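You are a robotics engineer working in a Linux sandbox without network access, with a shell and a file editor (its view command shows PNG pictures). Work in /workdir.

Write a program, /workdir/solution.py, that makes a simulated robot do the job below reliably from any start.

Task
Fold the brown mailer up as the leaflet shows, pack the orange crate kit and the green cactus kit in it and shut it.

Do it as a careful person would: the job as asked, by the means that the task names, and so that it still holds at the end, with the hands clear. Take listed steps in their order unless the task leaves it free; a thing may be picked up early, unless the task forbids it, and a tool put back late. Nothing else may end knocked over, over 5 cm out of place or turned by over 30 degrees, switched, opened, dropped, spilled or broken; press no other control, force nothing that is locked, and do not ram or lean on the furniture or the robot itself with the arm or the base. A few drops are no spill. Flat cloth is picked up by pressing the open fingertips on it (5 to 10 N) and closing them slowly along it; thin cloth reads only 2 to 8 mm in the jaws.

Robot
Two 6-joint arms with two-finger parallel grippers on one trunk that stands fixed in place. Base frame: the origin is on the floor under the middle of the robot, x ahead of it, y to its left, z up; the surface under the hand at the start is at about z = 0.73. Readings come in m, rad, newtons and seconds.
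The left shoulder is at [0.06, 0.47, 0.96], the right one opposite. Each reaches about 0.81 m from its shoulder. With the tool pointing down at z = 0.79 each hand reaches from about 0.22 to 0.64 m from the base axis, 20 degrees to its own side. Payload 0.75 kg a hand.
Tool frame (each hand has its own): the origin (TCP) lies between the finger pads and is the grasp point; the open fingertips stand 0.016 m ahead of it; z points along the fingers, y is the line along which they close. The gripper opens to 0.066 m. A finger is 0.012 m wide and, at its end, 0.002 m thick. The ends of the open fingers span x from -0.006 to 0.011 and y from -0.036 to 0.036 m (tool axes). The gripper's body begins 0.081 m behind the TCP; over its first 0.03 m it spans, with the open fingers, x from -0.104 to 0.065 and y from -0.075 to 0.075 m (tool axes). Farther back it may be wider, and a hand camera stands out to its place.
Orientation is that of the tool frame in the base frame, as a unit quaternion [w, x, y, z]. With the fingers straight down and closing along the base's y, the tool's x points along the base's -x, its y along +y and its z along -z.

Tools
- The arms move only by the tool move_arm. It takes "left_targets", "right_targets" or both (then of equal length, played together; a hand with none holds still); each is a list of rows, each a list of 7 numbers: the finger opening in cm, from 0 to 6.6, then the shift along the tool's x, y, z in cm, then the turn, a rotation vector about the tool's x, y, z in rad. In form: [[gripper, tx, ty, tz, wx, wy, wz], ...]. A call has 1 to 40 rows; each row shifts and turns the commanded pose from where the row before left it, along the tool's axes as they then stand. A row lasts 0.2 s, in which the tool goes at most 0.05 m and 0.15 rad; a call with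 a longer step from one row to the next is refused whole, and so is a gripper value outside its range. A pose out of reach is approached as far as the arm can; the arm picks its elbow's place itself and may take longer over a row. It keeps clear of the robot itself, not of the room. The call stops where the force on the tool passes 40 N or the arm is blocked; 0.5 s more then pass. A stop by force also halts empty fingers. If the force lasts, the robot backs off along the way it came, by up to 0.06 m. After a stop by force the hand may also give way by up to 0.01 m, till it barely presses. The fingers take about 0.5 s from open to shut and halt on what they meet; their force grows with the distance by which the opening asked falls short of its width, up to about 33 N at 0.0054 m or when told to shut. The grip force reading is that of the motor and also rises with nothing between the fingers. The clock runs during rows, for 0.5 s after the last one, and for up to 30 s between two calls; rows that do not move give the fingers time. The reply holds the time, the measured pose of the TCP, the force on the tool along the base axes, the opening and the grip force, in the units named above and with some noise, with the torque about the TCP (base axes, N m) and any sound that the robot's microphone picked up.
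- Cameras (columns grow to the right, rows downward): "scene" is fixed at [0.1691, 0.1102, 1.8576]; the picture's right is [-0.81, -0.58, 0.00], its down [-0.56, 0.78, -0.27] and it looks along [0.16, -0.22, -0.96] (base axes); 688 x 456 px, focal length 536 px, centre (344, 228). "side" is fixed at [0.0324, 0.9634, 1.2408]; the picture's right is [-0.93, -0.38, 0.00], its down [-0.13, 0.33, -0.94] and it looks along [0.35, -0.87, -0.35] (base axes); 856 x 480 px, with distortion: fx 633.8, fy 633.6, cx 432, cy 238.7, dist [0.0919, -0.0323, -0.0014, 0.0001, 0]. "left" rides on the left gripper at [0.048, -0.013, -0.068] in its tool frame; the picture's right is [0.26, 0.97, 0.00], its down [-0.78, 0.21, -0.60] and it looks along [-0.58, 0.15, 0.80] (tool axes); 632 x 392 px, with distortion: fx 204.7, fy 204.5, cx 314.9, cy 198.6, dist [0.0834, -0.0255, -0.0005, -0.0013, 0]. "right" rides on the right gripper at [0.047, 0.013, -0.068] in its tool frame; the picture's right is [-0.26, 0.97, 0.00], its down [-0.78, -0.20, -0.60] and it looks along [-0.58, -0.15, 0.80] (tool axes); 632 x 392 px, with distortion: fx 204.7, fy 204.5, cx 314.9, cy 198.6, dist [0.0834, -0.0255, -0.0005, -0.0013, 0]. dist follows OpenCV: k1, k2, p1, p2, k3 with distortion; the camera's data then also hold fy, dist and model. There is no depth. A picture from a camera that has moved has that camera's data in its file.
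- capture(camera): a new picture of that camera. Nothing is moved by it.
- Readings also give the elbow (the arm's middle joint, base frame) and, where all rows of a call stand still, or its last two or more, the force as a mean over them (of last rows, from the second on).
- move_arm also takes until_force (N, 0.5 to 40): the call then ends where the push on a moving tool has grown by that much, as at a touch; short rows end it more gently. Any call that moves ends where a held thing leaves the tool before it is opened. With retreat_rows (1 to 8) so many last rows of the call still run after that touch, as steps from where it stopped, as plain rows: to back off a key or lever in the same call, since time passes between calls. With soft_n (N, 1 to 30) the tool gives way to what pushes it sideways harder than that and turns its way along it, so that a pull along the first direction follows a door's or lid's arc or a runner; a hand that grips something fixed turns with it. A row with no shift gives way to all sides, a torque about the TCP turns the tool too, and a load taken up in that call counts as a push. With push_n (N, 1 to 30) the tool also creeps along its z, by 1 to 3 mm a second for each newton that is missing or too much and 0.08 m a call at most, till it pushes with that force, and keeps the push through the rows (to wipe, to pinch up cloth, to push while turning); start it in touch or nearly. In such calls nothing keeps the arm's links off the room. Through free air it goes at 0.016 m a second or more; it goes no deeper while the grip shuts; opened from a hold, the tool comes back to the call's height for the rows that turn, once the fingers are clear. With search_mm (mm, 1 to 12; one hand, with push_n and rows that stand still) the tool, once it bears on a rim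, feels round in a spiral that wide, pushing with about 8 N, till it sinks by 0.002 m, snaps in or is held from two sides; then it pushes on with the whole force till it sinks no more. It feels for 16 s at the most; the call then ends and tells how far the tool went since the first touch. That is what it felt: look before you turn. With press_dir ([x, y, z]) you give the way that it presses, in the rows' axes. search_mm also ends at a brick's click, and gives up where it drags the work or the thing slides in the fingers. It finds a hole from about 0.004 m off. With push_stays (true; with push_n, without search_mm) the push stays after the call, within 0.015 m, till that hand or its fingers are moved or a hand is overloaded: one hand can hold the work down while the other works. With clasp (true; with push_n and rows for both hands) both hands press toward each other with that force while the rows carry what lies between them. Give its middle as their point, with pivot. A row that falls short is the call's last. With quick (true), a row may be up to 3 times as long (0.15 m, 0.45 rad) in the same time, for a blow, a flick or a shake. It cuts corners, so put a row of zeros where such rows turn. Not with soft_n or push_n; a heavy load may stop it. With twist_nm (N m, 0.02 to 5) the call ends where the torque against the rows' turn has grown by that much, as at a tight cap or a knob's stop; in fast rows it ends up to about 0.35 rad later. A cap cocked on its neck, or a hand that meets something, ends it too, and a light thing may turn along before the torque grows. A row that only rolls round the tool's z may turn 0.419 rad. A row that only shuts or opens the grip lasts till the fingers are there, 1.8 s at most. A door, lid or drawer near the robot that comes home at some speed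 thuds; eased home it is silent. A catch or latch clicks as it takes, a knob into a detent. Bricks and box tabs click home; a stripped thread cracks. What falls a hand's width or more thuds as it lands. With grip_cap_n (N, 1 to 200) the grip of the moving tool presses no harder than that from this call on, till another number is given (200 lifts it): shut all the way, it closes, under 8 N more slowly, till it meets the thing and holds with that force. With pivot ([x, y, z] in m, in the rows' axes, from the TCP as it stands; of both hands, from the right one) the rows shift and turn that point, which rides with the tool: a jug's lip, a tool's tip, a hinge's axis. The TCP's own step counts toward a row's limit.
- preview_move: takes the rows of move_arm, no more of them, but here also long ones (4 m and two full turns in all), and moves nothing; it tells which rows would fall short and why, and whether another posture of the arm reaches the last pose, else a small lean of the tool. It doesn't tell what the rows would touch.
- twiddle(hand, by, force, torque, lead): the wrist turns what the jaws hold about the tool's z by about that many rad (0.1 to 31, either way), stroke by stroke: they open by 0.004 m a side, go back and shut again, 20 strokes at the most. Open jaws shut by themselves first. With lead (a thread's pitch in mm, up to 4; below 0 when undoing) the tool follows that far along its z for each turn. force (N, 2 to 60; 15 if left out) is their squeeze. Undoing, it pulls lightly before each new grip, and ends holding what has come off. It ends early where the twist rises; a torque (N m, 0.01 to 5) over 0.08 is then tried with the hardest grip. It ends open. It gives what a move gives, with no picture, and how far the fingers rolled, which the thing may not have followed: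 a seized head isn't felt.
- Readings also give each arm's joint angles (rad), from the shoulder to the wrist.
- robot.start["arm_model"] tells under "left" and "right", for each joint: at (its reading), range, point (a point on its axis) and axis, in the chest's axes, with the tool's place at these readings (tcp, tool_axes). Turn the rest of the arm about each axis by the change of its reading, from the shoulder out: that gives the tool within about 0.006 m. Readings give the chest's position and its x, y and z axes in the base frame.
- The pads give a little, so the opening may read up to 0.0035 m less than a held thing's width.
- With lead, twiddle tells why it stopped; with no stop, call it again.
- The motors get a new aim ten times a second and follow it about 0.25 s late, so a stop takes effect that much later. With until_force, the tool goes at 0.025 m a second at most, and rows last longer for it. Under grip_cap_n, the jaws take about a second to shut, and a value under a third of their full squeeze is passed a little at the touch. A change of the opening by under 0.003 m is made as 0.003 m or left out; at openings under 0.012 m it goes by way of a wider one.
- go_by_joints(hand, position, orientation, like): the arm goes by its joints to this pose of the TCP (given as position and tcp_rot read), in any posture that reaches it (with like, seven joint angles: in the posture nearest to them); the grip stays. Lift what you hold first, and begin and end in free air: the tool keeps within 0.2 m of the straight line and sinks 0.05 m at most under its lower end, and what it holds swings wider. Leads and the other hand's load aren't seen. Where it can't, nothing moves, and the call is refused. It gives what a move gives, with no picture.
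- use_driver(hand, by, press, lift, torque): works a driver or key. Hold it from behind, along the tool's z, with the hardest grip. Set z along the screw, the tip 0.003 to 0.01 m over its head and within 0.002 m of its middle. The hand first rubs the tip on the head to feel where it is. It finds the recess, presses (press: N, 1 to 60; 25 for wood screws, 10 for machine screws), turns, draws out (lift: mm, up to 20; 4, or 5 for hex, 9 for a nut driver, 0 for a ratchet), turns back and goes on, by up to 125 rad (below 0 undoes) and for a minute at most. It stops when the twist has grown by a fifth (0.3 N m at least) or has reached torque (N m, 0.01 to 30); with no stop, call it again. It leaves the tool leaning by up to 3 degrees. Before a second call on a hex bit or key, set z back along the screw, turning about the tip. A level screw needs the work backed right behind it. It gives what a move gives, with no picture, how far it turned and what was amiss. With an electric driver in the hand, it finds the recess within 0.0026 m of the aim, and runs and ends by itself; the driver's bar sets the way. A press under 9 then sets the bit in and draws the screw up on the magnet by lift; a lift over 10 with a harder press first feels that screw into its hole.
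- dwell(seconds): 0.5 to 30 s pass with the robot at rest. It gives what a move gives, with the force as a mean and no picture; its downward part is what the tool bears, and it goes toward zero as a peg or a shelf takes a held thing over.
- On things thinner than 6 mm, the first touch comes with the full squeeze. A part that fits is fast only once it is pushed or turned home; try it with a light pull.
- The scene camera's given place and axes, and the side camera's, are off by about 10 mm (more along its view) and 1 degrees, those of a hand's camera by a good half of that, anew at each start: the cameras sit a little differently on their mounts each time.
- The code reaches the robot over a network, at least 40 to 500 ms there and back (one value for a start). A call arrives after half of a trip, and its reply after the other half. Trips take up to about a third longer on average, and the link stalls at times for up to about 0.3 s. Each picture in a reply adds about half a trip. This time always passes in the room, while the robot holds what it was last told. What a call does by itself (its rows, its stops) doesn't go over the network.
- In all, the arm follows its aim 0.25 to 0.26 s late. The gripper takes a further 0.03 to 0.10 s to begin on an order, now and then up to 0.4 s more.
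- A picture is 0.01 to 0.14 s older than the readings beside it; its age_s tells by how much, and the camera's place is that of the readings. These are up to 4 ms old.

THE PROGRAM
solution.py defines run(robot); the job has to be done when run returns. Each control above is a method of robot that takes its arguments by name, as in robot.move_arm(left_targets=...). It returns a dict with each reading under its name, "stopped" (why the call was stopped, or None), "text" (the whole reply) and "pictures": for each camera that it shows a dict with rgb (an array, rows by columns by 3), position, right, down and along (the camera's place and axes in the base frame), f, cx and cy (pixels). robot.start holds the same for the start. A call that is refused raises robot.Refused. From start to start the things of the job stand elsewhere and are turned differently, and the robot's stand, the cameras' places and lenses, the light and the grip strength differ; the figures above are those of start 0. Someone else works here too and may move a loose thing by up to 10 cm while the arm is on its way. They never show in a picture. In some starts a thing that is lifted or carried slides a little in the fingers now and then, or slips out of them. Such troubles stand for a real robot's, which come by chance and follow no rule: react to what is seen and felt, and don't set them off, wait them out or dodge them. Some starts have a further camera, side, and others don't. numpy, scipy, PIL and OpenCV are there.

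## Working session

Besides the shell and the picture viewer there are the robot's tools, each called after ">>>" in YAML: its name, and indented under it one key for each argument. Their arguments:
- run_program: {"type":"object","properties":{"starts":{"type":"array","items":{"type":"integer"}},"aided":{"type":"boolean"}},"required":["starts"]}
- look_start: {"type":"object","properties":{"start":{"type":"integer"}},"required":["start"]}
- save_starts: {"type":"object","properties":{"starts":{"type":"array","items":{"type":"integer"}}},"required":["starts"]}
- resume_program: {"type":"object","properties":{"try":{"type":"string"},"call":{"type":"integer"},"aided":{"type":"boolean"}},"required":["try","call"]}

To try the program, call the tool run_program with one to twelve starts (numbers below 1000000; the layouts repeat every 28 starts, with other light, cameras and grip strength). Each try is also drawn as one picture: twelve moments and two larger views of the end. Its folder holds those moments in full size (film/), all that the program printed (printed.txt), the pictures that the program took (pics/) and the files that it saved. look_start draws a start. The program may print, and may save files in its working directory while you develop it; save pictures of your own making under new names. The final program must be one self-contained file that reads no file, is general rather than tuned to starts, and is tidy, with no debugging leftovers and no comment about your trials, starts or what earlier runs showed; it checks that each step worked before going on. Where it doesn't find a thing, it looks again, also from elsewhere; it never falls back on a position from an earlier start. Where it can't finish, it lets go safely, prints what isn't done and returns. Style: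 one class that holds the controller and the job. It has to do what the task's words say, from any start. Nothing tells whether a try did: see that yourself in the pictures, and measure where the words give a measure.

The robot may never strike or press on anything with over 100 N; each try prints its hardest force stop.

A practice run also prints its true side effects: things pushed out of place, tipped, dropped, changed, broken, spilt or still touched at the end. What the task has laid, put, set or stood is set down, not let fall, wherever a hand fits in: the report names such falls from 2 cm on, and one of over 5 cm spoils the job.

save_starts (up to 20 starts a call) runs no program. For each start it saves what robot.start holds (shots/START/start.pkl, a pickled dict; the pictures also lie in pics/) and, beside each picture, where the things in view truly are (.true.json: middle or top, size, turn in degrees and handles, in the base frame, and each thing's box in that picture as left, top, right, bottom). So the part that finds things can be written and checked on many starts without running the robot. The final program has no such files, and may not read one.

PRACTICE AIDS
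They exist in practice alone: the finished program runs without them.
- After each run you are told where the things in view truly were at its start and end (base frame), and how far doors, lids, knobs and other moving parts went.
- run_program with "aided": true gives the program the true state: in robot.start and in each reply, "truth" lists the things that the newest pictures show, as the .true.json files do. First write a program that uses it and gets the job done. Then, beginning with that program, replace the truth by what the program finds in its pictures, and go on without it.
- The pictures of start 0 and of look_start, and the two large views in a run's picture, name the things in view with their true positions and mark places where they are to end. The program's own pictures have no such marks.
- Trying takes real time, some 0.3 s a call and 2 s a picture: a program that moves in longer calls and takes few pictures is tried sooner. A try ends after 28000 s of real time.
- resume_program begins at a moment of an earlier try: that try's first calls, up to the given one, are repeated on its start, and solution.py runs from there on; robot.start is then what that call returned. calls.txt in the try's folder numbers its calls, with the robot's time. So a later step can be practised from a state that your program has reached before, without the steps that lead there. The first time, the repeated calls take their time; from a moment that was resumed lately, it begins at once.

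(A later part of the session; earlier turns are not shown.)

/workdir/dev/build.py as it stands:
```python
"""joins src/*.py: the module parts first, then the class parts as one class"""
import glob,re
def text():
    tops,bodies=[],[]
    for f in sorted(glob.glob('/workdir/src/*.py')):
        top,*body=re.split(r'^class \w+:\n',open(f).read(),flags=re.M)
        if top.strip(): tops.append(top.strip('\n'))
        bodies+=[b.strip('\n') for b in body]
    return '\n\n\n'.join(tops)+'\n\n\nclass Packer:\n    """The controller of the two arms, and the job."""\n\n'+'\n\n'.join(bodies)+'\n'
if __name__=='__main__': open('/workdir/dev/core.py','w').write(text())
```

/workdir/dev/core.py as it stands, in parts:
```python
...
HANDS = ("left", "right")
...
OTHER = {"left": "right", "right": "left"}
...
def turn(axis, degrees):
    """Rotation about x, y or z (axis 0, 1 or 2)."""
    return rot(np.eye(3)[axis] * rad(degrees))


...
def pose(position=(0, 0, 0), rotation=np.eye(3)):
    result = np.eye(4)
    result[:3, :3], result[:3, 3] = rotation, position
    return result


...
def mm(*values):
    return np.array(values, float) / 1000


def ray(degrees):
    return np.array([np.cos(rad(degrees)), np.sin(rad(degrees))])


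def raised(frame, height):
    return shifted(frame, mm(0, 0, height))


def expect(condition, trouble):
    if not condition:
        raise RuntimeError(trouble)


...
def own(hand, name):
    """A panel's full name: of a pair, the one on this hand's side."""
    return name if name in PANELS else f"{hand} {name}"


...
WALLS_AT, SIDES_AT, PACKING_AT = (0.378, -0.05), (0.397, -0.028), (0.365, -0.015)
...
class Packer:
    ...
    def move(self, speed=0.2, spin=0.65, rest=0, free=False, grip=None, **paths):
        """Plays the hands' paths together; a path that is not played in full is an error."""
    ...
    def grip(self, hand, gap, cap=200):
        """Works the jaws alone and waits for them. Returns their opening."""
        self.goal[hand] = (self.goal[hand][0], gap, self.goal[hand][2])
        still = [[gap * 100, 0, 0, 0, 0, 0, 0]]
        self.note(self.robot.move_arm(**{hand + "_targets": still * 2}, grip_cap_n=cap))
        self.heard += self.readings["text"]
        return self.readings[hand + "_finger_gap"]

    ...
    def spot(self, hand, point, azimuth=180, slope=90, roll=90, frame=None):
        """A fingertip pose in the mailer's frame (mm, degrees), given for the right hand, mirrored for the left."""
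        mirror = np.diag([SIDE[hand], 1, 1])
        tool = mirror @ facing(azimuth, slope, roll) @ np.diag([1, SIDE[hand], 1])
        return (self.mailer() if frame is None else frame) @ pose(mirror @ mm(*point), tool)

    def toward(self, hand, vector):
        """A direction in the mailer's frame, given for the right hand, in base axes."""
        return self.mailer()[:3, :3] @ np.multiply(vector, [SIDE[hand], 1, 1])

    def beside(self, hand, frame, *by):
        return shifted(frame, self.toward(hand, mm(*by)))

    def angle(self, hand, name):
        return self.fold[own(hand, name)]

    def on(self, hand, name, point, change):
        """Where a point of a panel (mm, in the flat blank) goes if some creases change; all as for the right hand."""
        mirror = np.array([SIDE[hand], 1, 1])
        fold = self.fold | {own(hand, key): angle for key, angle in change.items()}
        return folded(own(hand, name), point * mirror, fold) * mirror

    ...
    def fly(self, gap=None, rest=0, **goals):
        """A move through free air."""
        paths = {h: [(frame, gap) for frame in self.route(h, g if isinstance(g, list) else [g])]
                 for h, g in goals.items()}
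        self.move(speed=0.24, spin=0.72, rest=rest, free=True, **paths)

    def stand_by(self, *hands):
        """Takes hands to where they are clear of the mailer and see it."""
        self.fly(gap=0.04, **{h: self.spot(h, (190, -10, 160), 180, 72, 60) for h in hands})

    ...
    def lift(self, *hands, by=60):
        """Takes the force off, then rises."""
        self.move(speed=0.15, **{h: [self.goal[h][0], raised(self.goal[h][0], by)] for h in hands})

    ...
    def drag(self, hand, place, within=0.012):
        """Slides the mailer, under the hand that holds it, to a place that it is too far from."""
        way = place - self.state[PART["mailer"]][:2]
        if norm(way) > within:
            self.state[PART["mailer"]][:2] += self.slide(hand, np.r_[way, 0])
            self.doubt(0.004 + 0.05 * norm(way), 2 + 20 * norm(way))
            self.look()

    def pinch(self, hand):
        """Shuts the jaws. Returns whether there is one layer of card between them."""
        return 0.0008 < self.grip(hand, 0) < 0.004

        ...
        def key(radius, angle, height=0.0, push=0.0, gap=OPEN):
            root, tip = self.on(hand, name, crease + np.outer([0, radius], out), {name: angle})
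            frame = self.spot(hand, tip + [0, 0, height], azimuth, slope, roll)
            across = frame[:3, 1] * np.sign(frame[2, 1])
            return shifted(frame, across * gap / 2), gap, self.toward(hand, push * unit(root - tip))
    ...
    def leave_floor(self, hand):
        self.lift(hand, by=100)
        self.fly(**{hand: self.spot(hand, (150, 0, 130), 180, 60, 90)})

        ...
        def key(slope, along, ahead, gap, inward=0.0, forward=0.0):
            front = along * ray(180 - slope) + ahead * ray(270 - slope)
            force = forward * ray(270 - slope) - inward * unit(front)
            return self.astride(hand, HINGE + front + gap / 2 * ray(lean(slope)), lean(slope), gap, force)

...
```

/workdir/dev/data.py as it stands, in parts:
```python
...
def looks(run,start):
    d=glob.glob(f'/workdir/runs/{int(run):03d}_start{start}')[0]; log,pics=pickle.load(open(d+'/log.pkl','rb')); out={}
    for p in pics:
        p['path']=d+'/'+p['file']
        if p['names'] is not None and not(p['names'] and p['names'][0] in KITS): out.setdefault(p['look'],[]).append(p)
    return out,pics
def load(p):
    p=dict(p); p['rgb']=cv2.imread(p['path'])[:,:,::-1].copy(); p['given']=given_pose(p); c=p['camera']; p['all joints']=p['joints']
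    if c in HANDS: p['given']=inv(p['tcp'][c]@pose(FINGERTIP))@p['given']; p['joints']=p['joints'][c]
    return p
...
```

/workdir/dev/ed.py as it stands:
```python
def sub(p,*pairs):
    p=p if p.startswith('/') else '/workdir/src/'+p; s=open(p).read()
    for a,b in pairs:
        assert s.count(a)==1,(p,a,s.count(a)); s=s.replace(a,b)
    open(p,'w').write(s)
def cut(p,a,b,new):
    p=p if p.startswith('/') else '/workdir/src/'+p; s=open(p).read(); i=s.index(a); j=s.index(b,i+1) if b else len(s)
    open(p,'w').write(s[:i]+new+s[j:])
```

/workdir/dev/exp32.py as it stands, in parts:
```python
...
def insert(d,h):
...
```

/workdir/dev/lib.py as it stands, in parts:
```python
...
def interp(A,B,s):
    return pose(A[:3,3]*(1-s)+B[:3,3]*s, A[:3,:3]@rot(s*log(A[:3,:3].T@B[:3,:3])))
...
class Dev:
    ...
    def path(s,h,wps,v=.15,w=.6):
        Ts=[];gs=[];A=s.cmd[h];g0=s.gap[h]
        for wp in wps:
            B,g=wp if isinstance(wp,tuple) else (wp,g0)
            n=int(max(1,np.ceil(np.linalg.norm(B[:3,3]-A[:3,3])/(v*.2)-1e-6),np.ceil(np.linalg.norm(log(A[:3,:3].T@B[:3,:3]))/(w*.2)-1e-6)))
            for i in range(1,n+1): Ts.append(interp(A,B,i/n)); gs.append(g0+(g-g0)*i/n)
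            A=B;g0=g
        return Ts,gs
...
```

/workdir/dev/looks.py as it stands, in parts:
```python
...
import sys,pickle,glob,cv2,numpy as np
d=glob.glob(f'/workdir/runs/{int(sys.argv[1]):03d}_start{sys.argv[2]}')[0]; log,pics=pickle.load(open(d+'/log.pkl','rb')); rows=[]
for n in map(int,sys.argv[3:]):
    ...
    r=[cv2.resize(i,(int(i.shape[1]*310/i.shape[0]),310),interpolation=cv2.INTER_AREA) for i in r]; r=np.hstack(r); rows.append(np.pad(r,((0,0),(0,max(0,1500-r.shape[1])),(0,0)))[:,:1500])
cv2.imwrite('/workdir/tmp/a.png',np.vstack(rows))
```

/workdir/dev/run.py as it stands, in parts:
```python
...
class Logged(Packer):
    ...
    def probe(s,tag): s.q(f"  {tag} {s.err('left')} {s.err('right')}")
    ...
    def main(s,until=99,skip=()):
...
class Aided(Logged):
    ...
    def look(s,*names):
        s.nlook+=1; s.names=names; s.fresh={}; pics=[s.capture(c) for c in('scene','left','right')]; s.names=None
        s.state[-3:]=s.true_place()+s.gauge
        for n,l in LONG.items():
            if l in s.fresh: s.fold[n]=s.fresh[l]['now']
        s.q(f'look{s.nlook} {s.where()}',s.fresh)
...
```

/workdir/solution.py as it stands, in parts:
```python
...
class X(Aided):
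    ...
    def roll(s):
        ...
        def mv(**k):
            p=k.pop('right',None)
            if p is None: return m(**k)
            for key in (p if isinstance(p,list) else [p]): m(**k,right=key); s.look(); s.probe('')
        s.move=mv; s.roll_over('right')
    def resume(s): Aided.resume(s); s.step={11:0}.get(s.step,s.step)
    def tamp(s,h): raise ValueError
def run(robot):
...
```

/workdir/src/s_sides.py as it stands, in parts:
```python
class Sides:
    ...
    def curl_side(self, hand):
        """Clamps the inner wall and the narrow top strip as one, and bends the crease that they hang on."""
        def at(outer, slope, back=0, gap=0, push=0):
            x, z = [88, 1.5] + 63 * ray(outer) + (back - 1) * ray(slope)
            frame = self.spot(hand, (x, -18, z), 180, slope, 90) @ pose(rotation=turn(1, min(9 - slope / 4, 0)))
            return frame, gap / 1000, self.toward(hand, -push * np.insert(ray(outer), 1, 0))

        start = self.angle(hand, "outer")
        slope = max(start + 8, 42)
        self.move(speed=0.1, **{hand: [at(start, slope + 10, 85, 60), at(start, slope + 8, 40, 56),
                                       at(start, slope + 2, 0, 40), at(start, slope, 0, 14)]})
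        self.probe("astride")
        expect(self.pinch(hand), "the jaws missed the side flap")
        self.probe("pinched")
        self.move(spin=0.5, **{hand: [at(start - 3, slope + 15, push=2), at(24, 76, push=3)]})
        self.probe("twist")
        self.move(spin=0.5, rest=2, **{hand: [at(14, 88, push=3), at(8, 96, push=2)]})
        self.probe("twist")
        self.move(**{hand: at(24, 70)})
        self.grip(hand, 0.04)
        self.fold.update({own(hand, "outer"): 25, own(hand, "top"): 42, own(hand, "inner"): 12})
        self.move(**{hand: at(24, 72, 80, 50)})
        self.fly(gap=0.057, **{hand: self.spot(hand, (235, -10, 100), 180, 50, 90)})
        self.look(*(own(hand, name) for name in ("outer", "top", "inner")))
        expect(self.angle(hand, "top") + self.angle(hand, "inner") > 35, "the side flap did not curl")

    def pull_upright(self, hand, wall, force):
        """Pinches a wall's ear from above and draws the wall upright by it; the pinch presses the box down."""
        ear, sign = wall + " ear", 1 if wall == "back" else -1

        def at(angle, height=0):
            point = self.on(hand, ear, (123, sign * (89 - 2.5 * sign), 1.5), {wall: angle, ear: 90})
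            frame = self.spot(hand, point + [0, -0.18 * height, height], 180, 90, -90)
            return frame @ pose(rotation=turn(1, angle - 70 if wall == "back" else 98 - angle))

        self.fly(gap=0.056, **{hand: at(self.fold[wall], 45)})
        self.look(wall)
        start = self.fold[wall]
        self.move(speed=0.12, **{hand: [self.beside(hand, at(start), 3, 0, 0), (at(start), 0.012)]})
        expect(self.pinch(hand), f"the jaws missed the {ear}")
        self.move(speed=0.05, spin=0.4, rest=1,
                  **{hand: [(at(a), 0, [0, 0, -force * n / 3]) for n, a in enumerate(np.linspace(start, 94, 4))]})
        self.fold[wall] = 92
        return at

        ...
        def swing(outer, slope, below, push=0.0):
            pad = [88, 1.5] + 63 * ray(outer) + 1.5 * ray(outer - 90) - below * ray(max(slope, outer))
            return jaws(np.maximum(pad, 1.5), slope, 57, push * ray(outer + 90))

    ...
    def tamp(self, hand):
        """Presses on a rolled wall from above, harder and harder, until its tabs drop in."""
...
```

```bash
cd /workdir && cat > dev/pics.py <<'E'
"""python3 dev/pics.py run start camera look... : one camera's pictures of these looks, 3 in a row (optionally cropped: CROP=x0,y0,x1,y1)"""
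import sys,os,pickle,glob,cv2,numpy as np
d=glob.glob(f'/workdir/runs/{int(sys.argv[1]):03d}_start{sys.argv[2]}')[0]; log,pics=pickle.load(open(d+'/log.pkl','rb')); ims=[]
for n in map(int,sys.argv[4:]):
    for p in pics:
        if p['look']==n and p['names'] is not None and p['camera'] in sys.argv[3]:
            i=cv2.imread(d+'/'+p['file'])
            if 'CROP' in os.environ: a,b,c,e=map(int,os.environ['CROP'].split(',')); i=i[b:e,a:c]
            i=cv2.resize(i,(440,int(i.shape[0]*440/i.shape[1])),interpolation=cv2.INTER_AREA if i.shape[1]>440 else cv2.INTER_CUBIC); cv2.putText(i,str(n),(5,20),0,.6,(0,0,255),2); ims.append(i)
H=max(i.shape[0] for i in ims); ims=[np.pad(i,((0,H-i.shape[0]),(0,0),(0,0))) for i in ims]
while len(ims)%3: ims.append(ims[0]*0)
cv2.imwrite('/workdir/tmp/a.png',np.vstack([np.hstack(ims[i:i+3]) for i in range(0,len(ims),3)]))
E
python3 dev/pics.py 87 133 right 42 44 45 46 47 49
```

```text
(no output)
```

View /workdir/tmp/a.png

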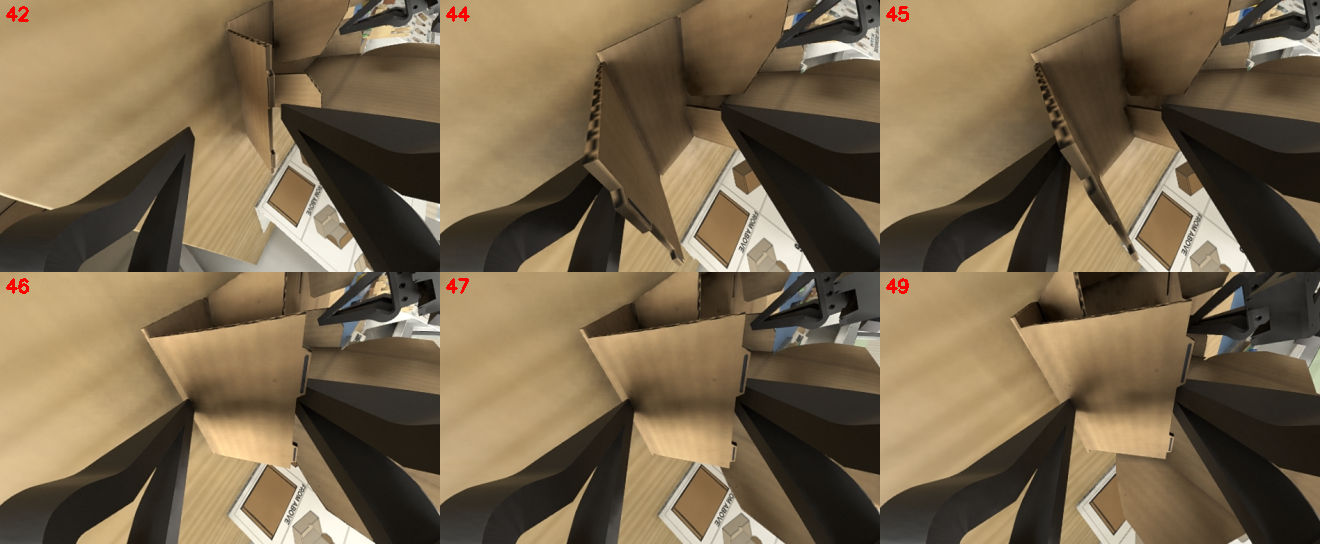

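```bash
cd /workdir && python3 - <<'E'
import sys; sys.path.insert(0,'dev')
from ed import *
sub('s_sides.py',('''        start = self.angle(hand, "outer")
        entry = swing(start, 44, 6)[0]
        self.fly(gap=0.057, **{hand: [self.beside(hand, entry, 85, 0, 10), self.beside(hand, entry, 60, 0, 3)]})
        self.move(speed=0.08, **{hand: self.beside(hand, entry, 12, 0, -3)})
        keys = [(40, 44, 10, 1.5), (55, 46, 12, 1.5), (70, 50, 13, 1.5), (82, 54, 14, 2), (91, 57, 16, 2.5)]
        self.move(speed=0.07, **{hand: [swing(start, 44, 6)] + [swing(*key) for key in keys if key[0] > start]})
''','''        entry = swing(8, 44, 6)[0]
        self.fly(gap=0.057, **{hand: [self.beside(hand, entry, 90, 0, 30), self.beside(hand, entry, 80, 0, 3)]})
        self.move(speed=0.08, **{hand: [self.beside(hand, entry, 50, 0, 0), self.beside(hand, entry, 12, 0, -1)]})
        keys = [(8, 44, 6), (22, 44, 8, 1), (40, 44, 10, 1.5), (55, 46, 12, 1.5), (70, 50, 13, 1.5), (82, 54, 14, 2),
                (91, 57, 16, 2.5)]
        self.move(speed=0.07, **{hand: [swing(*key) for key in keys]})
'''))
E
python3 dev/build.py; sed -i 's/def tamp(s,h): raise ValueError//; s/m(\*\*k,right=key); s.look(); s.probe/m(**k,right=key); s.capture("right"); s.probe/' solution.py
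```

```text
(no output)
```

>>> resume_program:
  try: "087_start133"
  call: 332
  aided: true

```text
start 133: the program ran to its end; ended at 617 s after 86 calls; force stops 0; side effects: mailer left back ear is still touched; mailer right inner is still touched; picture: runs/088_start133/film.png
truly, at the start (base frame, m): brown mailer middle [0.297, -0.045, 0.731], turned -93.0 degrees; orange crate kit middle [0.491, 0.193, 0.738], turned -96.0 degrees; brown mailer inside top [0.301, -0.046, 0.733], turned -93.0 degrees; green cactus kit middle [0.346, 0.296, 0.739], turned -103.0 degrees; brown mailer left inner wall middle [0.308, 0.143, 0.731], turned to 0.0 degrees (shut 90.0, open 0.0); brown mailer left wall top middle [0.306, 0.109, 0.731], turned to 0.0 degrees (shut 90.0, open 0.0); brown mailer left outer wall middle [0.304, 0.074, 0.731], turned to -0.0 degrees (shut 90.0, open 0.0); pink-potted cactus middle [0.43, 0.365, 0.753], turned -81.0 degrees; brown mailer left back ear middle [0.39, 0.059, 0.731], turned to 0.0 degrees (shut 90.0, open 0.0); blue-potted cactus middle [0.49, 0.365, 0.745], turned -63.0 degrees; brown mailer left lid wing middle [0.477, 0.044, 0.731], turned to 0.0 degrees (shut 90.0, open 0.0); brown mailer left front ear middle [0.217, 0.07, 0.731], turned to -0.0 degrees (shut 90.0, open 0.0); red-potted cactus middle [0.43, 0.425, 0.745], turned -90.0 degrees; brown mailer front wall middle [0.209, -0.04, 0.731], turned to 0.0 degrees (shut 90.0, open 0.0); white-potted cactus middle [0.55, 0.365, 0.749], turned -45.0 degrees; brown mailer right outer wall middle [0.29, -0.165, 0.731], turned to -0.0 degrees (shut 90.0, open 0.0)
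truly, at the end (base frame, m): brown mailer middle [0.362, -0.043, 0.754], turned -99.0 degrees; orange crate kit middle [0.345, 0.414, 0.738], turned 45.0 degrees; brown mailer inside top [0.366, -0.044, 0.756], turned -99.0 degrees; green cactus kit middle [0.346, 0.296, 0.739], turned -103.0 degrees; brown mailer right inner wall middle [0.346, -0.171, 0.861], turned to -25.2 degrees (shut 90.0, open 0.0); brown mailer left back ear middle [0.408, 0.041, 0.763], turned to 86.7 degrees (shut 90.0, open 0.0); brown mailer right wall top middle [0.345, -0.165, 0.827], turned to 50.7 degrees (shut 90.0, open 0.0); brown mailer left outer wall middle [0.381, 0.073, 0.735], turned to 11.1 degrees (shut 90.0, open 0.0); brown mailer left front ear middle [0.338, 0.058, 0.772], turned to 77.3 degrees (shut 90.0, open 0.0); brown mailer left wall top middle [0.387, 0.107, 0.734], turned to 0.6 degrees (shut 90.0, open 0.0); brown mailer right outer wall middle [0.346, -0.147, 0.798], turned to 41.1 degrees (shut 90.0, open 0.0); brown mailer right lid wing middle [0.415, -0.126, 0.888], turned to -2.9 degrees (shut 90.0, open 0.0); brown mailer right back ear middle [0.381, -0.125, 0.8], turned to 87.9 degrees (shut 90.0, open 0.0); brown mailer right front ear middle [0.31, -0.117, 0.81], turned to 75.5 degrees (shut 90.0, open 0.0); brown mailer left lid wing middle [0.445, 0.067, 0.845], turned to 0.2 degrees (shut 90.0, open 0.0); brown mailer back wall middle [0.419, -0.046, 0.783], turned to 92.4 degrees (shut 90.0, open 0.0)
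truly, parts that move: brown mailer left inner wall turns from 90 (shut) to 0 (open) degrees: 0 at the start, 0 to 0 on the way, -0 at the end; brown mailer left wall top turns from 90 (shut) to 0 (open) degrees: 0 at the start, -0.1 to 0.6 on the way, 0.6 at the end; brown mailer left outer wall turns from 90 (shut) to 0 (open) degrees: -0 at the start, -0 to 11.1 on the way, 11.1 at the end; brown mailer left back ear turns from 90 (shut) to 0 (open) degrees: 0 at the start, 0 to 94.1 on the way, 86.7 at the end; brown mailer left lid wing turns from 90 (shut) to 0 (open) degrees: 0 at the start, 0 to 0.3 on the way, 0.2 at the end; brown mailer left front ear turns from 90 (shut) to 0 (open) degrees: -0 at the start, -0 to 89.6 on the way, 77.3 at the end; brown mailer front wall turns from 90 (shut) to 0 (open) degrees: 0 at the start, 0 to 92.4 on the way, 80.8 at the end; brown mailer right outer wall turns from 90 (shut) to 0 (open) degrees: -0 at the start, -0 to 90.5 on the way, 41.1 at the end
```

```bash
cd /workdir && dev/LG 88 133 'lfe|lbe|rw|L' | head -34 | cut -c1-130
```

```text
resumed /workdir/runs/087_start133/ck_01_532.2.pkl 532.2
== 1 roll (call 333, 534s, real cpu 1s)
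335    le-3,2,1 g1.9 re-2,4,1 g57.4 | 387,-22,-97 F=81 B=92 rt=42 ri=12
337    le-3,2,1 g1.9 re-5,-1,2 g57.4 | 387,-22,-97 F=81 B=92 rt=42 ri=12
339    le-3,2,1 g1.9 re-4,1,1 g57.4 | 387,-22,-97 F=81 B=92 rt=41 ri=12
341    le-3,1,1 g1.9 re-4,1,2 g57.4 | 387,-22,-97 F=81 B=92 rt=41 ri=12 rfe=74 rbe=78
343    le-3,1,1 g1.9 re-2,1,1 g57.4 | 387,-22,-97 F=81 B=92 rt=41 ri=12 rfe=74 rbe=78
345    le-4,2,1 g1.9 re4,3,-2 g57.8 | 387,-21,-97 F=81 B=92 rt=42 ri=12 rfe=74 rbe=78
347    le-5,2,2 g1.9 re7,4,-7 g58.1 | 387,-20,-97 tilt1 F=81 B=92 ro=6 rt=42 ri=12 rfe=74 rbe=78
349    le-6,4,4 g1.9 re-0,2,-1 g57.4 | 386,-18,-98 B=88 ro=38 rt=42 ri=12 rfe=74 rbe=82
351    le-5,4,4 g1.9 re-2,-0,-0 g57.0 | 385,-18,-98 B=88 ro=52 rt=35 ri=12 rfe=77 rbe=85
353    le-5,4,4 g1.9 re-0,-1,-1 g57.4 | 384,-17,-98 B=88 ro=64 rt=29 ri=12 rfe=81 rbe=87
355    le-5,4,4 g1.9 re-1,-0,0 g57.4 | 384,-17,-98 B=88 ro=77 rt=20 ri=9 rfe=85 rbe=88
357    le-5,4,4 g1.9 re-3,-2,3 g57.4 | 384,-16,-99 B=88 ro=87 rt=13 ri=6 rfe=89 rbe=89
357   up le-5,4,4 g1.9 re-3,-2,3 g57.4 | 384,-16,-99 B=88 ro=87 rt=13 ri=6 rfe=89 rbe=89
359    le-5,4,4 g1.9 re-0,-1,1 g49.0 | 383,-16,-99 B=88 ro=82 rt=15 ri=10 rfe=87 rbe=89
361    le-5,4,4 g1.9 re0,1,-1 g42.9 | 383,-16,-99 B=88 ro=79 rt=17 ri=11 rfe=86 rbe=88
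   STOPPED roll_over:1261 stopped in row 2 (right hand): the held thing left the tool; the commanded pose is now the
364    le-10,6,4 g1.9 re5,5,1 g33.8 | 387,-11,-99 B=88 ro=67 rt=14 ri=36 rfe=82 rbe=87
364   in le-10,6,4 g1.9 re5,5,1 g33.8 | 387,-11,-99 B=88 ro=67 rt=14 ri=36 rfe=82 rbe=87
366    le-10,6,5 g1.9 re2,5,6 g33.4 | 387,-11,-99 tilt1 B=88 ro=68 rt=9 ri=45 rfe=82 rbe=87
368    le-10,6,4 g1.9 re6,6,5 g33.4 | 387,-11,-99 B=88 ro=62 rt=19 ri=46 rfe=80 rbe=87
370    le-11,5,3 g1.9 re8,7,2 g33.4 | 388,-10,-98 B=88 ro=59 rt=26 ri=47 rfe=78 rbe=86
370   in le-11,5,3 g1.9 re8,7,2 g33.4 | 388,-10,-98 B=88 ro=59 rt=26 ri=47 rfe=78 rbe=86
372    le-11,5,3 g1.9 re6,7,2 g33.4 | 388,-10,-98 B=89 ro=58 rt=26 ri=47 rfe=78 rbe=86
375    le-11,5,3 g1.9 re6,7,2 g33.4 | 388,-10,-98 B=89 ro=58 rt=26 ri=47 rfe=78 rbe=86
375   shut le-11,5,3 g1.9 re6,7,2 g33.4 | 388,-10,-98 B=89 ro=58 rt=26 ri=47 rfe=78 rbe=86
377    le-11,5,3 g1.9 re6,7,2 g33.4 | 388,-10,-98 B=89 ro=58 rt=26 ri=47 rfe=78 rbe=86
378   opened le-11,5,3 g1.9 re6,7,2 g33.4 | 388,-10,-98 B=89 ro=58 rt=26 ri=47 rfe=78 rbe=86
380    le-11,5,3 g1.9 re7,7,2 g33.4 | 388,-11,-98 B=89 ro=58 rt=26 ri=47 rfe=78 rbe=86
383    le-10,5,3 g1.9 re7,6,2 g33.1 | 387,-11,-98 B=89 ro=58 rt=26 ri=47 rfe=78 rbe=86
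383   shut le-10,5,3 g1.9 re7,6,2 g33.1 | 387,-11,-98 B=89 ro=58 rt=26 ri=47 rfe=78 rbe=86
385    le-10,5,3 g1.9 re7,6,2 g33.1 | 387,-11,-98 B=89 ro=58 rt=26 ri=47 rfe=78 rbe=86
386   opened le-10,5,3 g1.9 re7,6,2 g33.1 | 387,-12,-98 B=89 ro=59 rt=26 ri=47 rfe=78 rbe=86
```

```bash
cd /workdir && python3 - <<'E'
import cv2,glob,numpy as np
fs=sorted(glob.glob('runs/088_start133/p*_right.png'))
ims=[cv2.resize(cv2.imread(fs[i]),(440,273),interpolation=cv2.INTER_AREA) for i in (2,3,4,5,7,11)]
cv2.imwrite('tmp/a.png',np.vstack([np.hstack(ims[:3]),np.hstack(ims[3:])]))
E
```

```text
(no output)
```

View /workdir/tmp/a.png

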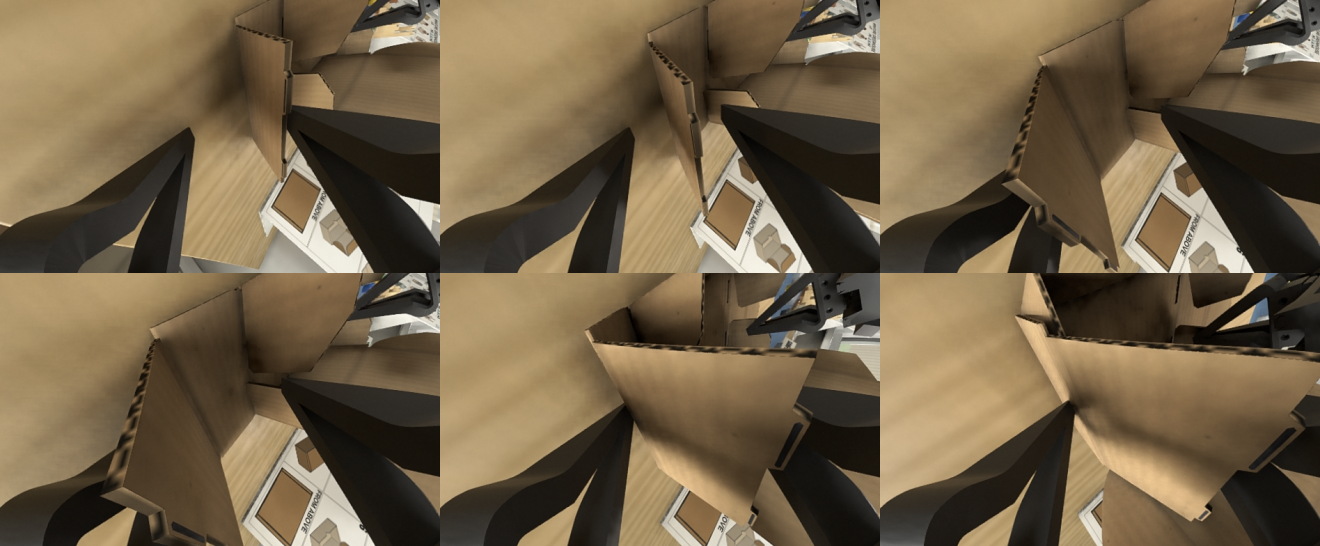

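```bash
cd /workdir && python3 - <<'E'
import sys; sys.path.insert(0,'dev')
from ed import *
cut('s_sides.py','    def pull_upright(','    def tamp(','''    def on_ear(self, hand, wall, angle, height=0):
        """A pose from above with the jaws on a folded ear, for this angle of its wall."""
        ear, sign = wall + " ear", 1 if wall == "back" else -1
        point = self.on(hand, ear, (123, sign * (89 - 2.5 * sign), 1.5), {wall: angle, ear: 90})
        frame = self.spot(hand, point + [0, -0.18 * height, height], 180, 90, -90)
        return frame @ pose(rotation=turn(1, angle - 70 if wall == "back" else 98 - angle))

    def pinch_ear(self, hand, wall):
        self.fly(gap=0.056, **{hand: self.on_ear(hand, wall, self.fold[wall], 45)})
        self.look(wall)
        frame = self.on_ear(hand, wall, self.fold[wall])
        self.move(speed=0.12, **{hand: [self.beside(hand, frame, 3, 0, 0), (frame, 0.012)]})
        expect(self.pinch(hand), f"the jaws missed the {wall} ear")

    def draw_wall(self, hand, wall, angle, force):
        """Draws a wall upright by its pinched ear, and presses the box down by it."""
        keys = np.linspace([self.fold[wall], self.goal[hand][2][2]], [angle, -force], 4)[1:]
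        self.move(speed=0.04, spin=0.3, rest=1, **{hand: [(self.on_ear(hand, wall, a), 0, [0, 0, f]) for a, f in keys]})
        self.fold[wall] = angle

    def leave_ear(self, hand):
        frame = self.goal[hand][0]
        self.move(**{hand: frame})
        self.grip(hand, 0.038)
        self.move(speed=0.1, **{hand: frame @ pose(mm(0, 0, -55))})

    def roll_side(self, hand):
        """Stands the outer wall up, rolls the inner wall over the ears and presses its tabs into the floor.

        The ears must lie low for that: until a side holds the walls upright, the other hand does.
        """
        holder, first = OTHER[hand], not self.latched
        if first:
            self.lift(holder, by=100)
            self.fly(gap=0.04, **{holder: [self.spot(holder, (70, -40, 140), 180, 85, 150),
                                           self.spot(holder, (90, -40, 140), 180, 90, 0)]})
            self.pinch_ear(holder, "front")
            self.draw_wall(holder, "front", 94, 3)
            self.draw_wall(holder, "front", 87, 0)
            self.leave_ear(holder)
            self.fold["front"] = 82
            self.pinch_ear(holder, "back")
            self.draw_wall(holder, "back", 83, 11)
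        self.start_roll(hand)
        if first:
            self.draw_wall(holder, "back", 94, 10)
        self.finish_roll(hand)
        if first:
            self.leave_ear(holder)
            self.fly(**{holder: self.spot(holder, (120, -40, 140), 180, 90, 0)})
        else:
            if hand in self.latched:
                self.drag(holder, PACKING_AT)
            self.leave_floor(holder)
        self.stand_by(*HANDS)
        self.look(*(own(hand, name) for name in ("outer", "top", "inner")), "back", "front")
        return hand in self.latched

    def across_side(self, hand, pad, slope, gap, force=(0, 0)):
        """A key frame with the jaws across a side wall; the outer fingertip and the force are given as (x, z)."""
        x, z = pad + gap / 2 * ray(slope + 90)
        frame = self.spot(hand, (x, np.interp(slope, [58, 85], [-16, -9]), z), 180, slope, 90)
        frame = frame @ pose(rotation=turn(1, np.interp(slope, [50, 80], [-5, -21])))
        return frame, gap / 1000, self.toward(hand, [force[0], 0, force[1]])

    def behind_side(self, hand, outer, slope, below, push):
        """A key frame with the outer fingertip behind the outer wall, so far below its top."""
        pad = [88, 1.5] + 63 * ray(outer) + 1.5 * ray(outer - 90) - below * ray(max(slope, outer))
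        return self.across_side(hand, pad, slope, 57, push * ray(outer + 90))

    def start_roll(self, hand):
        """Comes in low: the upper fingertip tips the inner wall over, the lower one gets behind the outer wall."""
        entry = [self.across_side(hand, np.array(pad), 44, gap) for pad, gap in (
            ((245, 35), 44), ((238, 6), 44), ((195, 4), 44), ((158, 4), 57))]
        self.fly(gap=0.044, **{hand: [key[0] for key in entry[:2]]})
        self.move(speed=0.08, **{hand: entry[2:] + [self.behind_side(hand, *key) for key in (
            (10, 44, 6, 0), (24, 44, 8, 1), (40, 44, 10, 1.5), (55, 46, 12, 1.5), (68, 50, 13, 1.5))]})
        self.probe("started")

    def finish_roll(self, hand):
        def close(height, slope, gap, down=2.0, inward=0.0):
            return self.across_side(hand, np.array([89.5, height]), slope, gap, (-inward, -down))

        self.move(speed=0.06, **{hand: [self.behind_side(hand, 82, 54, 14, 2), self.behind_side(hand, 91, 57, 16, 2.5)]})
        self.probe("up")
        self.fold.update({own(hand, "outer"): 90, own(hand, "top"): 81, own(hand, "inner"): 98,
                          own(hand, "back ear"): 90, own(hand, "front ear"): 90})
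        self.move(speed=0.04, **{hand: [close(43, 64, 50, 1.5, 1), close(38, 70, 44, 2, 1), close(33, 76, 36, 2, 1)]})
        self.probe("in")
        self.move(speed=0.04, **{hand: [close(30, 82, 27, 2, 1), close(28, 87, 20), close(28, 90, 15)]})
        self.probe("in")
        frame, self.heard = close(28, 90, 10)[0], ""
        for force in (3, 8):
            self.move(**{hand: (frame, 0.015, [0, 0, -3])})
            expect(0.005 < self.grip(hand, 0) < 0.021, "the side wall is not between the jaws")
            self.move(rest=1, **{hand: (frame, 0, [0, 0, -force])})
            self.probe("shut")
            self.move(**{hand: frame})
            self.grip(hand, 0.025)
            self.probe("opened")
            if "click" in self.heard:
                break
        self.move(speed=0.1, **{hand: raised(frame, 58)})
        if "click" not in self.heard:
            self.tamp(hand)
        if "click" in self.heard:
            self.latched.add(hand)
        self.fly(**{hand: self.spot(hand, (150, -25, 130), 180, 80, 80)})

''')
E
dev/DRY 21 5 12 2>&1 | grep -A30 "== 21: 10" | grep -v "HANDS [12][0-9]"
cat > solution.py <<'E'
import sys; sys.path.insert(0,'/workdir/dev')
from run import *
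class X(Aided):
    def attempt(s,what,step,*a):
        if not step(*a): raise RuntimeError('check failed')
def run(robot):
    X(robot).main()
E
```

```text
== 21: 10 fold the left ears 38s
141 roll_side:1235>start_roll:1267 r 12 r.cam/ri=7
143 roll_side:1238>finish_roll:1275 r 3 r.d405/rw=7
144 roll_side:1238>finish_roll:1279 r 6 r.d405/rw=5 r.d405/lid=5
mishap: the side wall is not between the jaws
```

>>> resume_program:
  try: "085_start133"
  call: 270
  aided: true

```text
start 133: the program ran to its end; ended at 550 s after 67 calls; force stops 0; side effects: mailer left back ear is still touched; mailer right side is still touched; mailer right inner is still touched; picture: runs/089_start133/film.png
truly, at the start (base frame, m): brown mailer middle [0.297, -0.045, 0.731], turned -93.0 degrees; orange crate kit middle [0.491, 0.193, 0.738], turned -96.0 degrees; brown mailer inside top [0.301, -0.046, 0.733], turned -93.0 degrees; green cactus kit middle [0.346, 0.296, 0.739], turned -103.0 degrees; brown mailer left inner wall middle [0.308, 0.143, 0.731], turned to 0.0 degrees (shut 90.0, open 0.0); brown mailer left wall top middle [0.306, 0.109, 0.731], turned to 0.0 degrees (shut 90.0, open 0.0); brown mailer left outer wall middle [0.304, 0.074, 0.731], turned to -0.0 degrees (shut 90.0, open 0.0); pink-potted cactus middle [0.43, 0.365, 0.753], turned -81.0 degrees; brown mailer left back ear middle [0.39, 0.059, 0.731], turned to 0.0 degrees (shut 90.0, open 0.0); blue-potted cactus middle [0.49, 0.365, 0.745], turned -63.0 degrees; brown mailer left lid wing middle [0.477, 0.044, 0.731], turned to 0.0 degrees (shut 90.0, open 0.0); brown mailer left front ear middle [0.217, 0.07, 0.731], turned to -0.0 degrees (shut 90.0, open 0.0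); red-potted cactus middle [0.43, 0.425, 0.745], turned -90.0 degrees; brown mailer front wall middle [0.209, -0.04, 0.731], turned to 0.0 degrees (shut 90.0, open 0.0); white-potted cactus middle [0.55, 0.365, 0.749], turned -45.0 degrees; brown mailer right outer wall middle [0.29, -0.165, 0.731], turned to -0.0 degrees (shut 90.0, open 0.0)
truly, at the end (base frame, m): brown mailer middle [0.377, -0.005, 0.731], turned -108.0 degrees; orange crate kit middle [0.345, 0.414, 0.738], turned 45.0 degrees; brown mailer inside top [0.381, -0.006, 0.733], turned -108.0 degrees; green cactus kit middle [0.346, 0.296, 0.739], turned -103.0 degrees; brown mailer right wall top middle [0.35, -0.089, 0.798], turned to -9.4 degrees (shut 90.0, open 0.0); brown mailer left back ear middle [0.432, 0.062, 0.761], turned to 100.6 degrees (shut 90.0, open 0.0); brown mailer right inner wall middle [0.358, -0.064, 0.786], turned to 127.4 degrees (shut 90.0, open 0.0); brown mailer right outer wall middle [0.35, -0.089, 0.763], turned to 90.4 degrees (shut 90.0, open 0.0); brown mailer right back ear middle [0.38, -0.095, 0.761], turned to 90.0 degrees (shut 90.0, open 0.0); brown mailer left front ear middle [0.368, 0.093, 0.766], turned to 77.4 degrees (shut 90.0, open 0.0); brown mailer right front ear middle [0.316, -0.071, 0.766], turned to 97.5 degrees (shut 90.0, open 0.0); brown mailer left outer wall middle [0.414, 0.109, 0.732], turned to 0.3 degrees (shut 90.0, open 0.0); brown mailer right lid wing middle [0.405, -0.119, 0.849], turned to -2.9 degrees (shut 90.0, open 0.0); brown mailer back wall middle [0.43, -0.022, 0.763], turned to 91.8 degrees (shut 90.0, open 0.0); brown mailer left wall top middle [0.425, 0.142, 0.732], turned to -0.1 degrees (shut 90.0, open 0.0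); brown mailer left lid wing middle [0.466, 0.072, 0.849], turned to 0.2 degrees (shut 90.0, open 0.0)
truly, parts that move: brown mailer left inner wall turns from 90 (shut) to 0 (open) degrees: 0 at the start, 0 to 0 on the way, -0 at the end; brown mailer left wall top turns from 90 (shut) to 0 (open) degrees: 0 at the start, -0.1 to 0 on the way, -0.1 at the end; brown mailer left outer wall turns from 90 (shut) to 0 (open) degrees: -0 at the start, -0 to 0.7 on the way, 0.3 at the end; brown mailer left back ear turns from 90 (shut) to 0 (open) degrees: 0 at the start, 0 to 102.5 on the way, 100.6 at the end; brown mailer left lid wing turns from 90 (shut) to 0 (open) degrees: 0 at the start, 0 to 0.3 on the way, 0.2 at the end; brown mailer left front ear turns from 90 (shut) to 0 (open) degrees: -0 at the start, -0 to 89.8 on the way, 77.4 at the end; brown mailer front wall turns from 90 (shut) to 0 (open) degrees: 0 at the start, 0 to 92.4 on the way, 80.9 at the end; brown mailer right outer wall turns from 90 (shut) to 0 (open) degrees: -0 at the start, -0 to 90.4 on the way, 90.4 at the end
```

```bash
cd /workdir && dev/LG 89 133 'lfe|lbe|rw|L' | tail -9 | cut -c1-130
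```

```text
302   twist le-8,2,2 g25.5 re-0,6,2 g2.3 | 384,-24,-99 F=73 B=64 ro=7 rt=82 ri=8 rfe=75 rbe=79
309 look37 curl_side | 384,-24,-99 F=73 B=64 ro=22 rt=42 ri=12 rfe=75 rbe=79
315 look38 roll_side>pinch_ear | 385,-26,-99 F=73 B=64 ro=22 rt=42 ri=12 rfe=75
326 look39 roll_side>pinch_ear | 383,-26,-99 F=81 B=64 ro=13 rt=41 ri=12
331   started le-10,7,1 g1.9 re-4,-1,1 g56.6 | 378,-2,-109 B=84 ro=62 rt=61 ri=20 rfe=80 rbe=84
333   up le-10,7,3 g1.9 re-5,-1,4 g57.0 | 378,-2,-109 B=92 ro=72 rt=64 ri=22 rfe=83 rbe=89
334   in le-10,8,3 g1.9 re-21,-3,20 g39.9 | 378,-2,-109 B=92 ro=85 rt=13 ri=97 rfe=102 rbe=89
335   in le-10,8,3 g1.9 re-34,-4,31 g36.9 | 378,-2,-109 B=92 ro=90 rt=-6 ri=116 rfe=109 rbe=90
GAVE UP the side wall is not between the jaws
```

```bash
cd /workdir && cat dev/exp16.py | cut -c1-300 | head -24; for r in 046 047; do echo $r; grep -v "^ *$" runs/${r}_start49/log.txt 2>/dev/null| sed -E 's/(lfe|lbe|rfe|rbe|rlw|lid)=-?[0-9]+ ?//g; s/ [lr] e\[[^|]*\]//; s/0\.731 //' | cut -c1-120 | tail -16; done
```

```text
from exp15 import *
def rise(d,h,wall,leave,top=96,F=0):
    d.sync(); ear=wall+' ear'; d.readfold(wall,own(h,ear)); b=d.fold[wall]; S=1 if wall=='back' else -1
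    at=lambda b,z=0,x=0:pinchpose(d,h,d.on(h,ear,(85+38,S*(56.5+32),1.5),{wall:b,ear:90})+[x,0,z]+[0,-.18*z,0])
    d.fly(gap=.056,**{h:[at(b,45,3),at(b,0,3)]}); d.move(**{h:(at(b),.012)}); d.grip(h,0); d.q('pinched '+G(d,h)+d.err(h))
    d.move(speed=.05,rest=1,**{h:[(at(a),0,[0,0,-F*j/3]) for j,a in enumerate(np.linspace(b,top,4))]}); d.q('pulled '+d.err(h))
    d.move(speed=.02,**{h:at(leave)}); d.grip(h,.04); d.q('left '+d.err(h))
    d.move(speed=.1,**{h:at(leave,40)})
def ratchet(d,h):
    o=HANDS[h=='left']; T,g,F=d.goal[h]
    d.move(**{h:(T,0,[0,0,-3])}); d.grip(h,0,5); d.q('light '+G(d,h))
    d.move(**{o:d.goal[o][0]}); d.grip(o,.03); d.lift(o,by=60); d.q('free')
    rise(d,o,'back',92,F=5); rise(d,o,'front',92,F=5); d.mark('ratchet')
    for f in (8,15): d.move(rest=2,**{h:(T,0,[0,0,-f])}); d.q(f'down {f} '+G(d,h))
    if 'click' not in d.heard:
        d.grip(h,0,12); d.move(rest=2,**{h:(T,0,[0,0,-20])}); d.q(f'down '+G(d,h))
    if 'click' in d.heard: d.move(**{h:T}); d.grip(h,.03); d.q('opened'); d.pic(h); d.mark('latched')
def ratchet(d,h):
    o=HANDS[h=='left']; T,g,F=d.goal[h]
    d.move(**{h:T}); d.grip(h,.017); d.q('eased '+G(d,h))
    P=lambda x,y,z,p:d.spot(h,(x,y,z),180,90,90)@pose(rotation=turn(1,-p))
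    d.move(speed=.05,**{h:P(82,10,18,32)}); d.q('moved '+G(d,h)+d.err(h)); T=P(85,10,18,32)
    d.move(grip=6,rest=7,**{h:(T,0)}); d.q('light '+G(d,h)+d.err(h))
    d.move(grip=200,**{o:d.goal[o][0]}); d.grip(o,.03); d.lift(o,by=60); d.q('free '+G(d,h))
046
189 337s light g8.3 f22.3  | 0.412 -0.05 -87.0 0 bw=83 fw=83 riw=110 row=90 rwt=70
192 341s free | 0.412 -0.05 -87.0 0 bw=82 fw=83 riw=110 row=90 rwt=70
195 345s pinched g1.8 f33.0 | 0.412 -0.049 0.732 -87.0 0 bw=83 fw=83 riw=110 row=90 rwt=70
196 346s pulled | 0.412 -0.049 -87.0 0 bw=84 fw=83 riw=110 row=90 rwt=70
198 349s left | 0.411 -0.049 -87.0 0 bw=84 fw=83 riw=110 row=90 rwt=70
202 354s pinched g1.8 f33.0 | 0.41 -0.047 0.732 -87.0 0 bw=84 fw=84 riw=110 row=90 rwt=70
203 356s pulled | 0.41 -0.047 -87.0 0 bw=84 fw=91 riw=110 row=90 rwt=70
205 358s left | 0.41 -0.047 0.732 -87.0 0 bw=84 fw=91 riw=110 row=90 rwt=70
CHECKPOINT ratchet call 206 clock 359.2
207 360s down 8 g8.3 f23.1  | 0.41 -0.047 -87.0 0 bw=84 fw=91 riw=110 row=90 rwt=70
208 362s down 15 g8.3 f22.9  | 0.41 -0.047 -87.0 0 bw=84 fw=91 riw=110 row=90 rwt=70
210 364s down g8.3 f22.4  | 0.41 -0.047 -87.0 0 bw=83 fw=91 riw=110 row=90 rwt=70
047
189 338s eased g16.9 f0.3  | 0.412 -0.05 0.732 -87.0 0 bw=83 fw=83 riw=106 row=90 rwt=69
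190 339s moved g17.1 f1.2 | 0.413 -0.05 -87.0 0 bw=83 fw=83 riw=106 row=89 rwt=66
191 341s light g8.7 f10.1 | 0.413 -0.05 0.732 -87.0 0 bw=83 fw=83 riw=110 row=90 rwt=70
194 345s free g8.7 f11.2  | 0.414 -0.053 0.732 -87.0 0 bw=82 fw=83 riw=110 row=90 rwt=70
197 349s pinched g1.8 f32.6 | 0.414 -0.053 0.732 -87.0 0 bw=82 fw=83 riw=111 row=90 rwt=69
198 351s pulled | 0.414 -0.053 0.732 -87.0 0 bw=88 fw=83 riw=110 row=90 rwt=70
200 353s left | 0.413 -0.052 0.732 -86.0 0 bw=88 fw=83 riw=111 row=90 rwt=69
201 354s g8.7 f10.6  | 0.413 -0.052 0.732 -87.0 0 bw=88 fw=83 riw=111 row=90 rwt=69
204 358s pinched g1.8 f32.7 | 0.413 -0.052 0.732 -87.0 0 bw=88 fw=85 low=1 riw=111 row=90 rwt=69
205 360s pulled | 0.414 -0.052 0.732 -87.0 1 bw=88 fw=91 low=1 riw=111 row=90 rwt=69
207 362s left | 0.413 -0.052 0.732 -87.0 1 bw=88 fw=91 low=1 riw=111 row=90 rwt=69
CHECKPOINT ratchet call 208 clock 363.7
209 365s down 8 g8.7 f10.9  | 0.413 -0.053 0.732 -88.0 0 bw=88 fw=91 low=1 riw=111 row=90 rwt=69
210 366s down 15 g8.7 f10.9  | 0.413 -0.053 -88.0 0 bw=88 fw=91 low=1 riw=110 row=90 rwt=70
212 369s down g8.7 f10.9  | 0.413 -0.053 -88.0 0 bw=88 fw=91 low=1 riw=110 row=90 rwt=70
```

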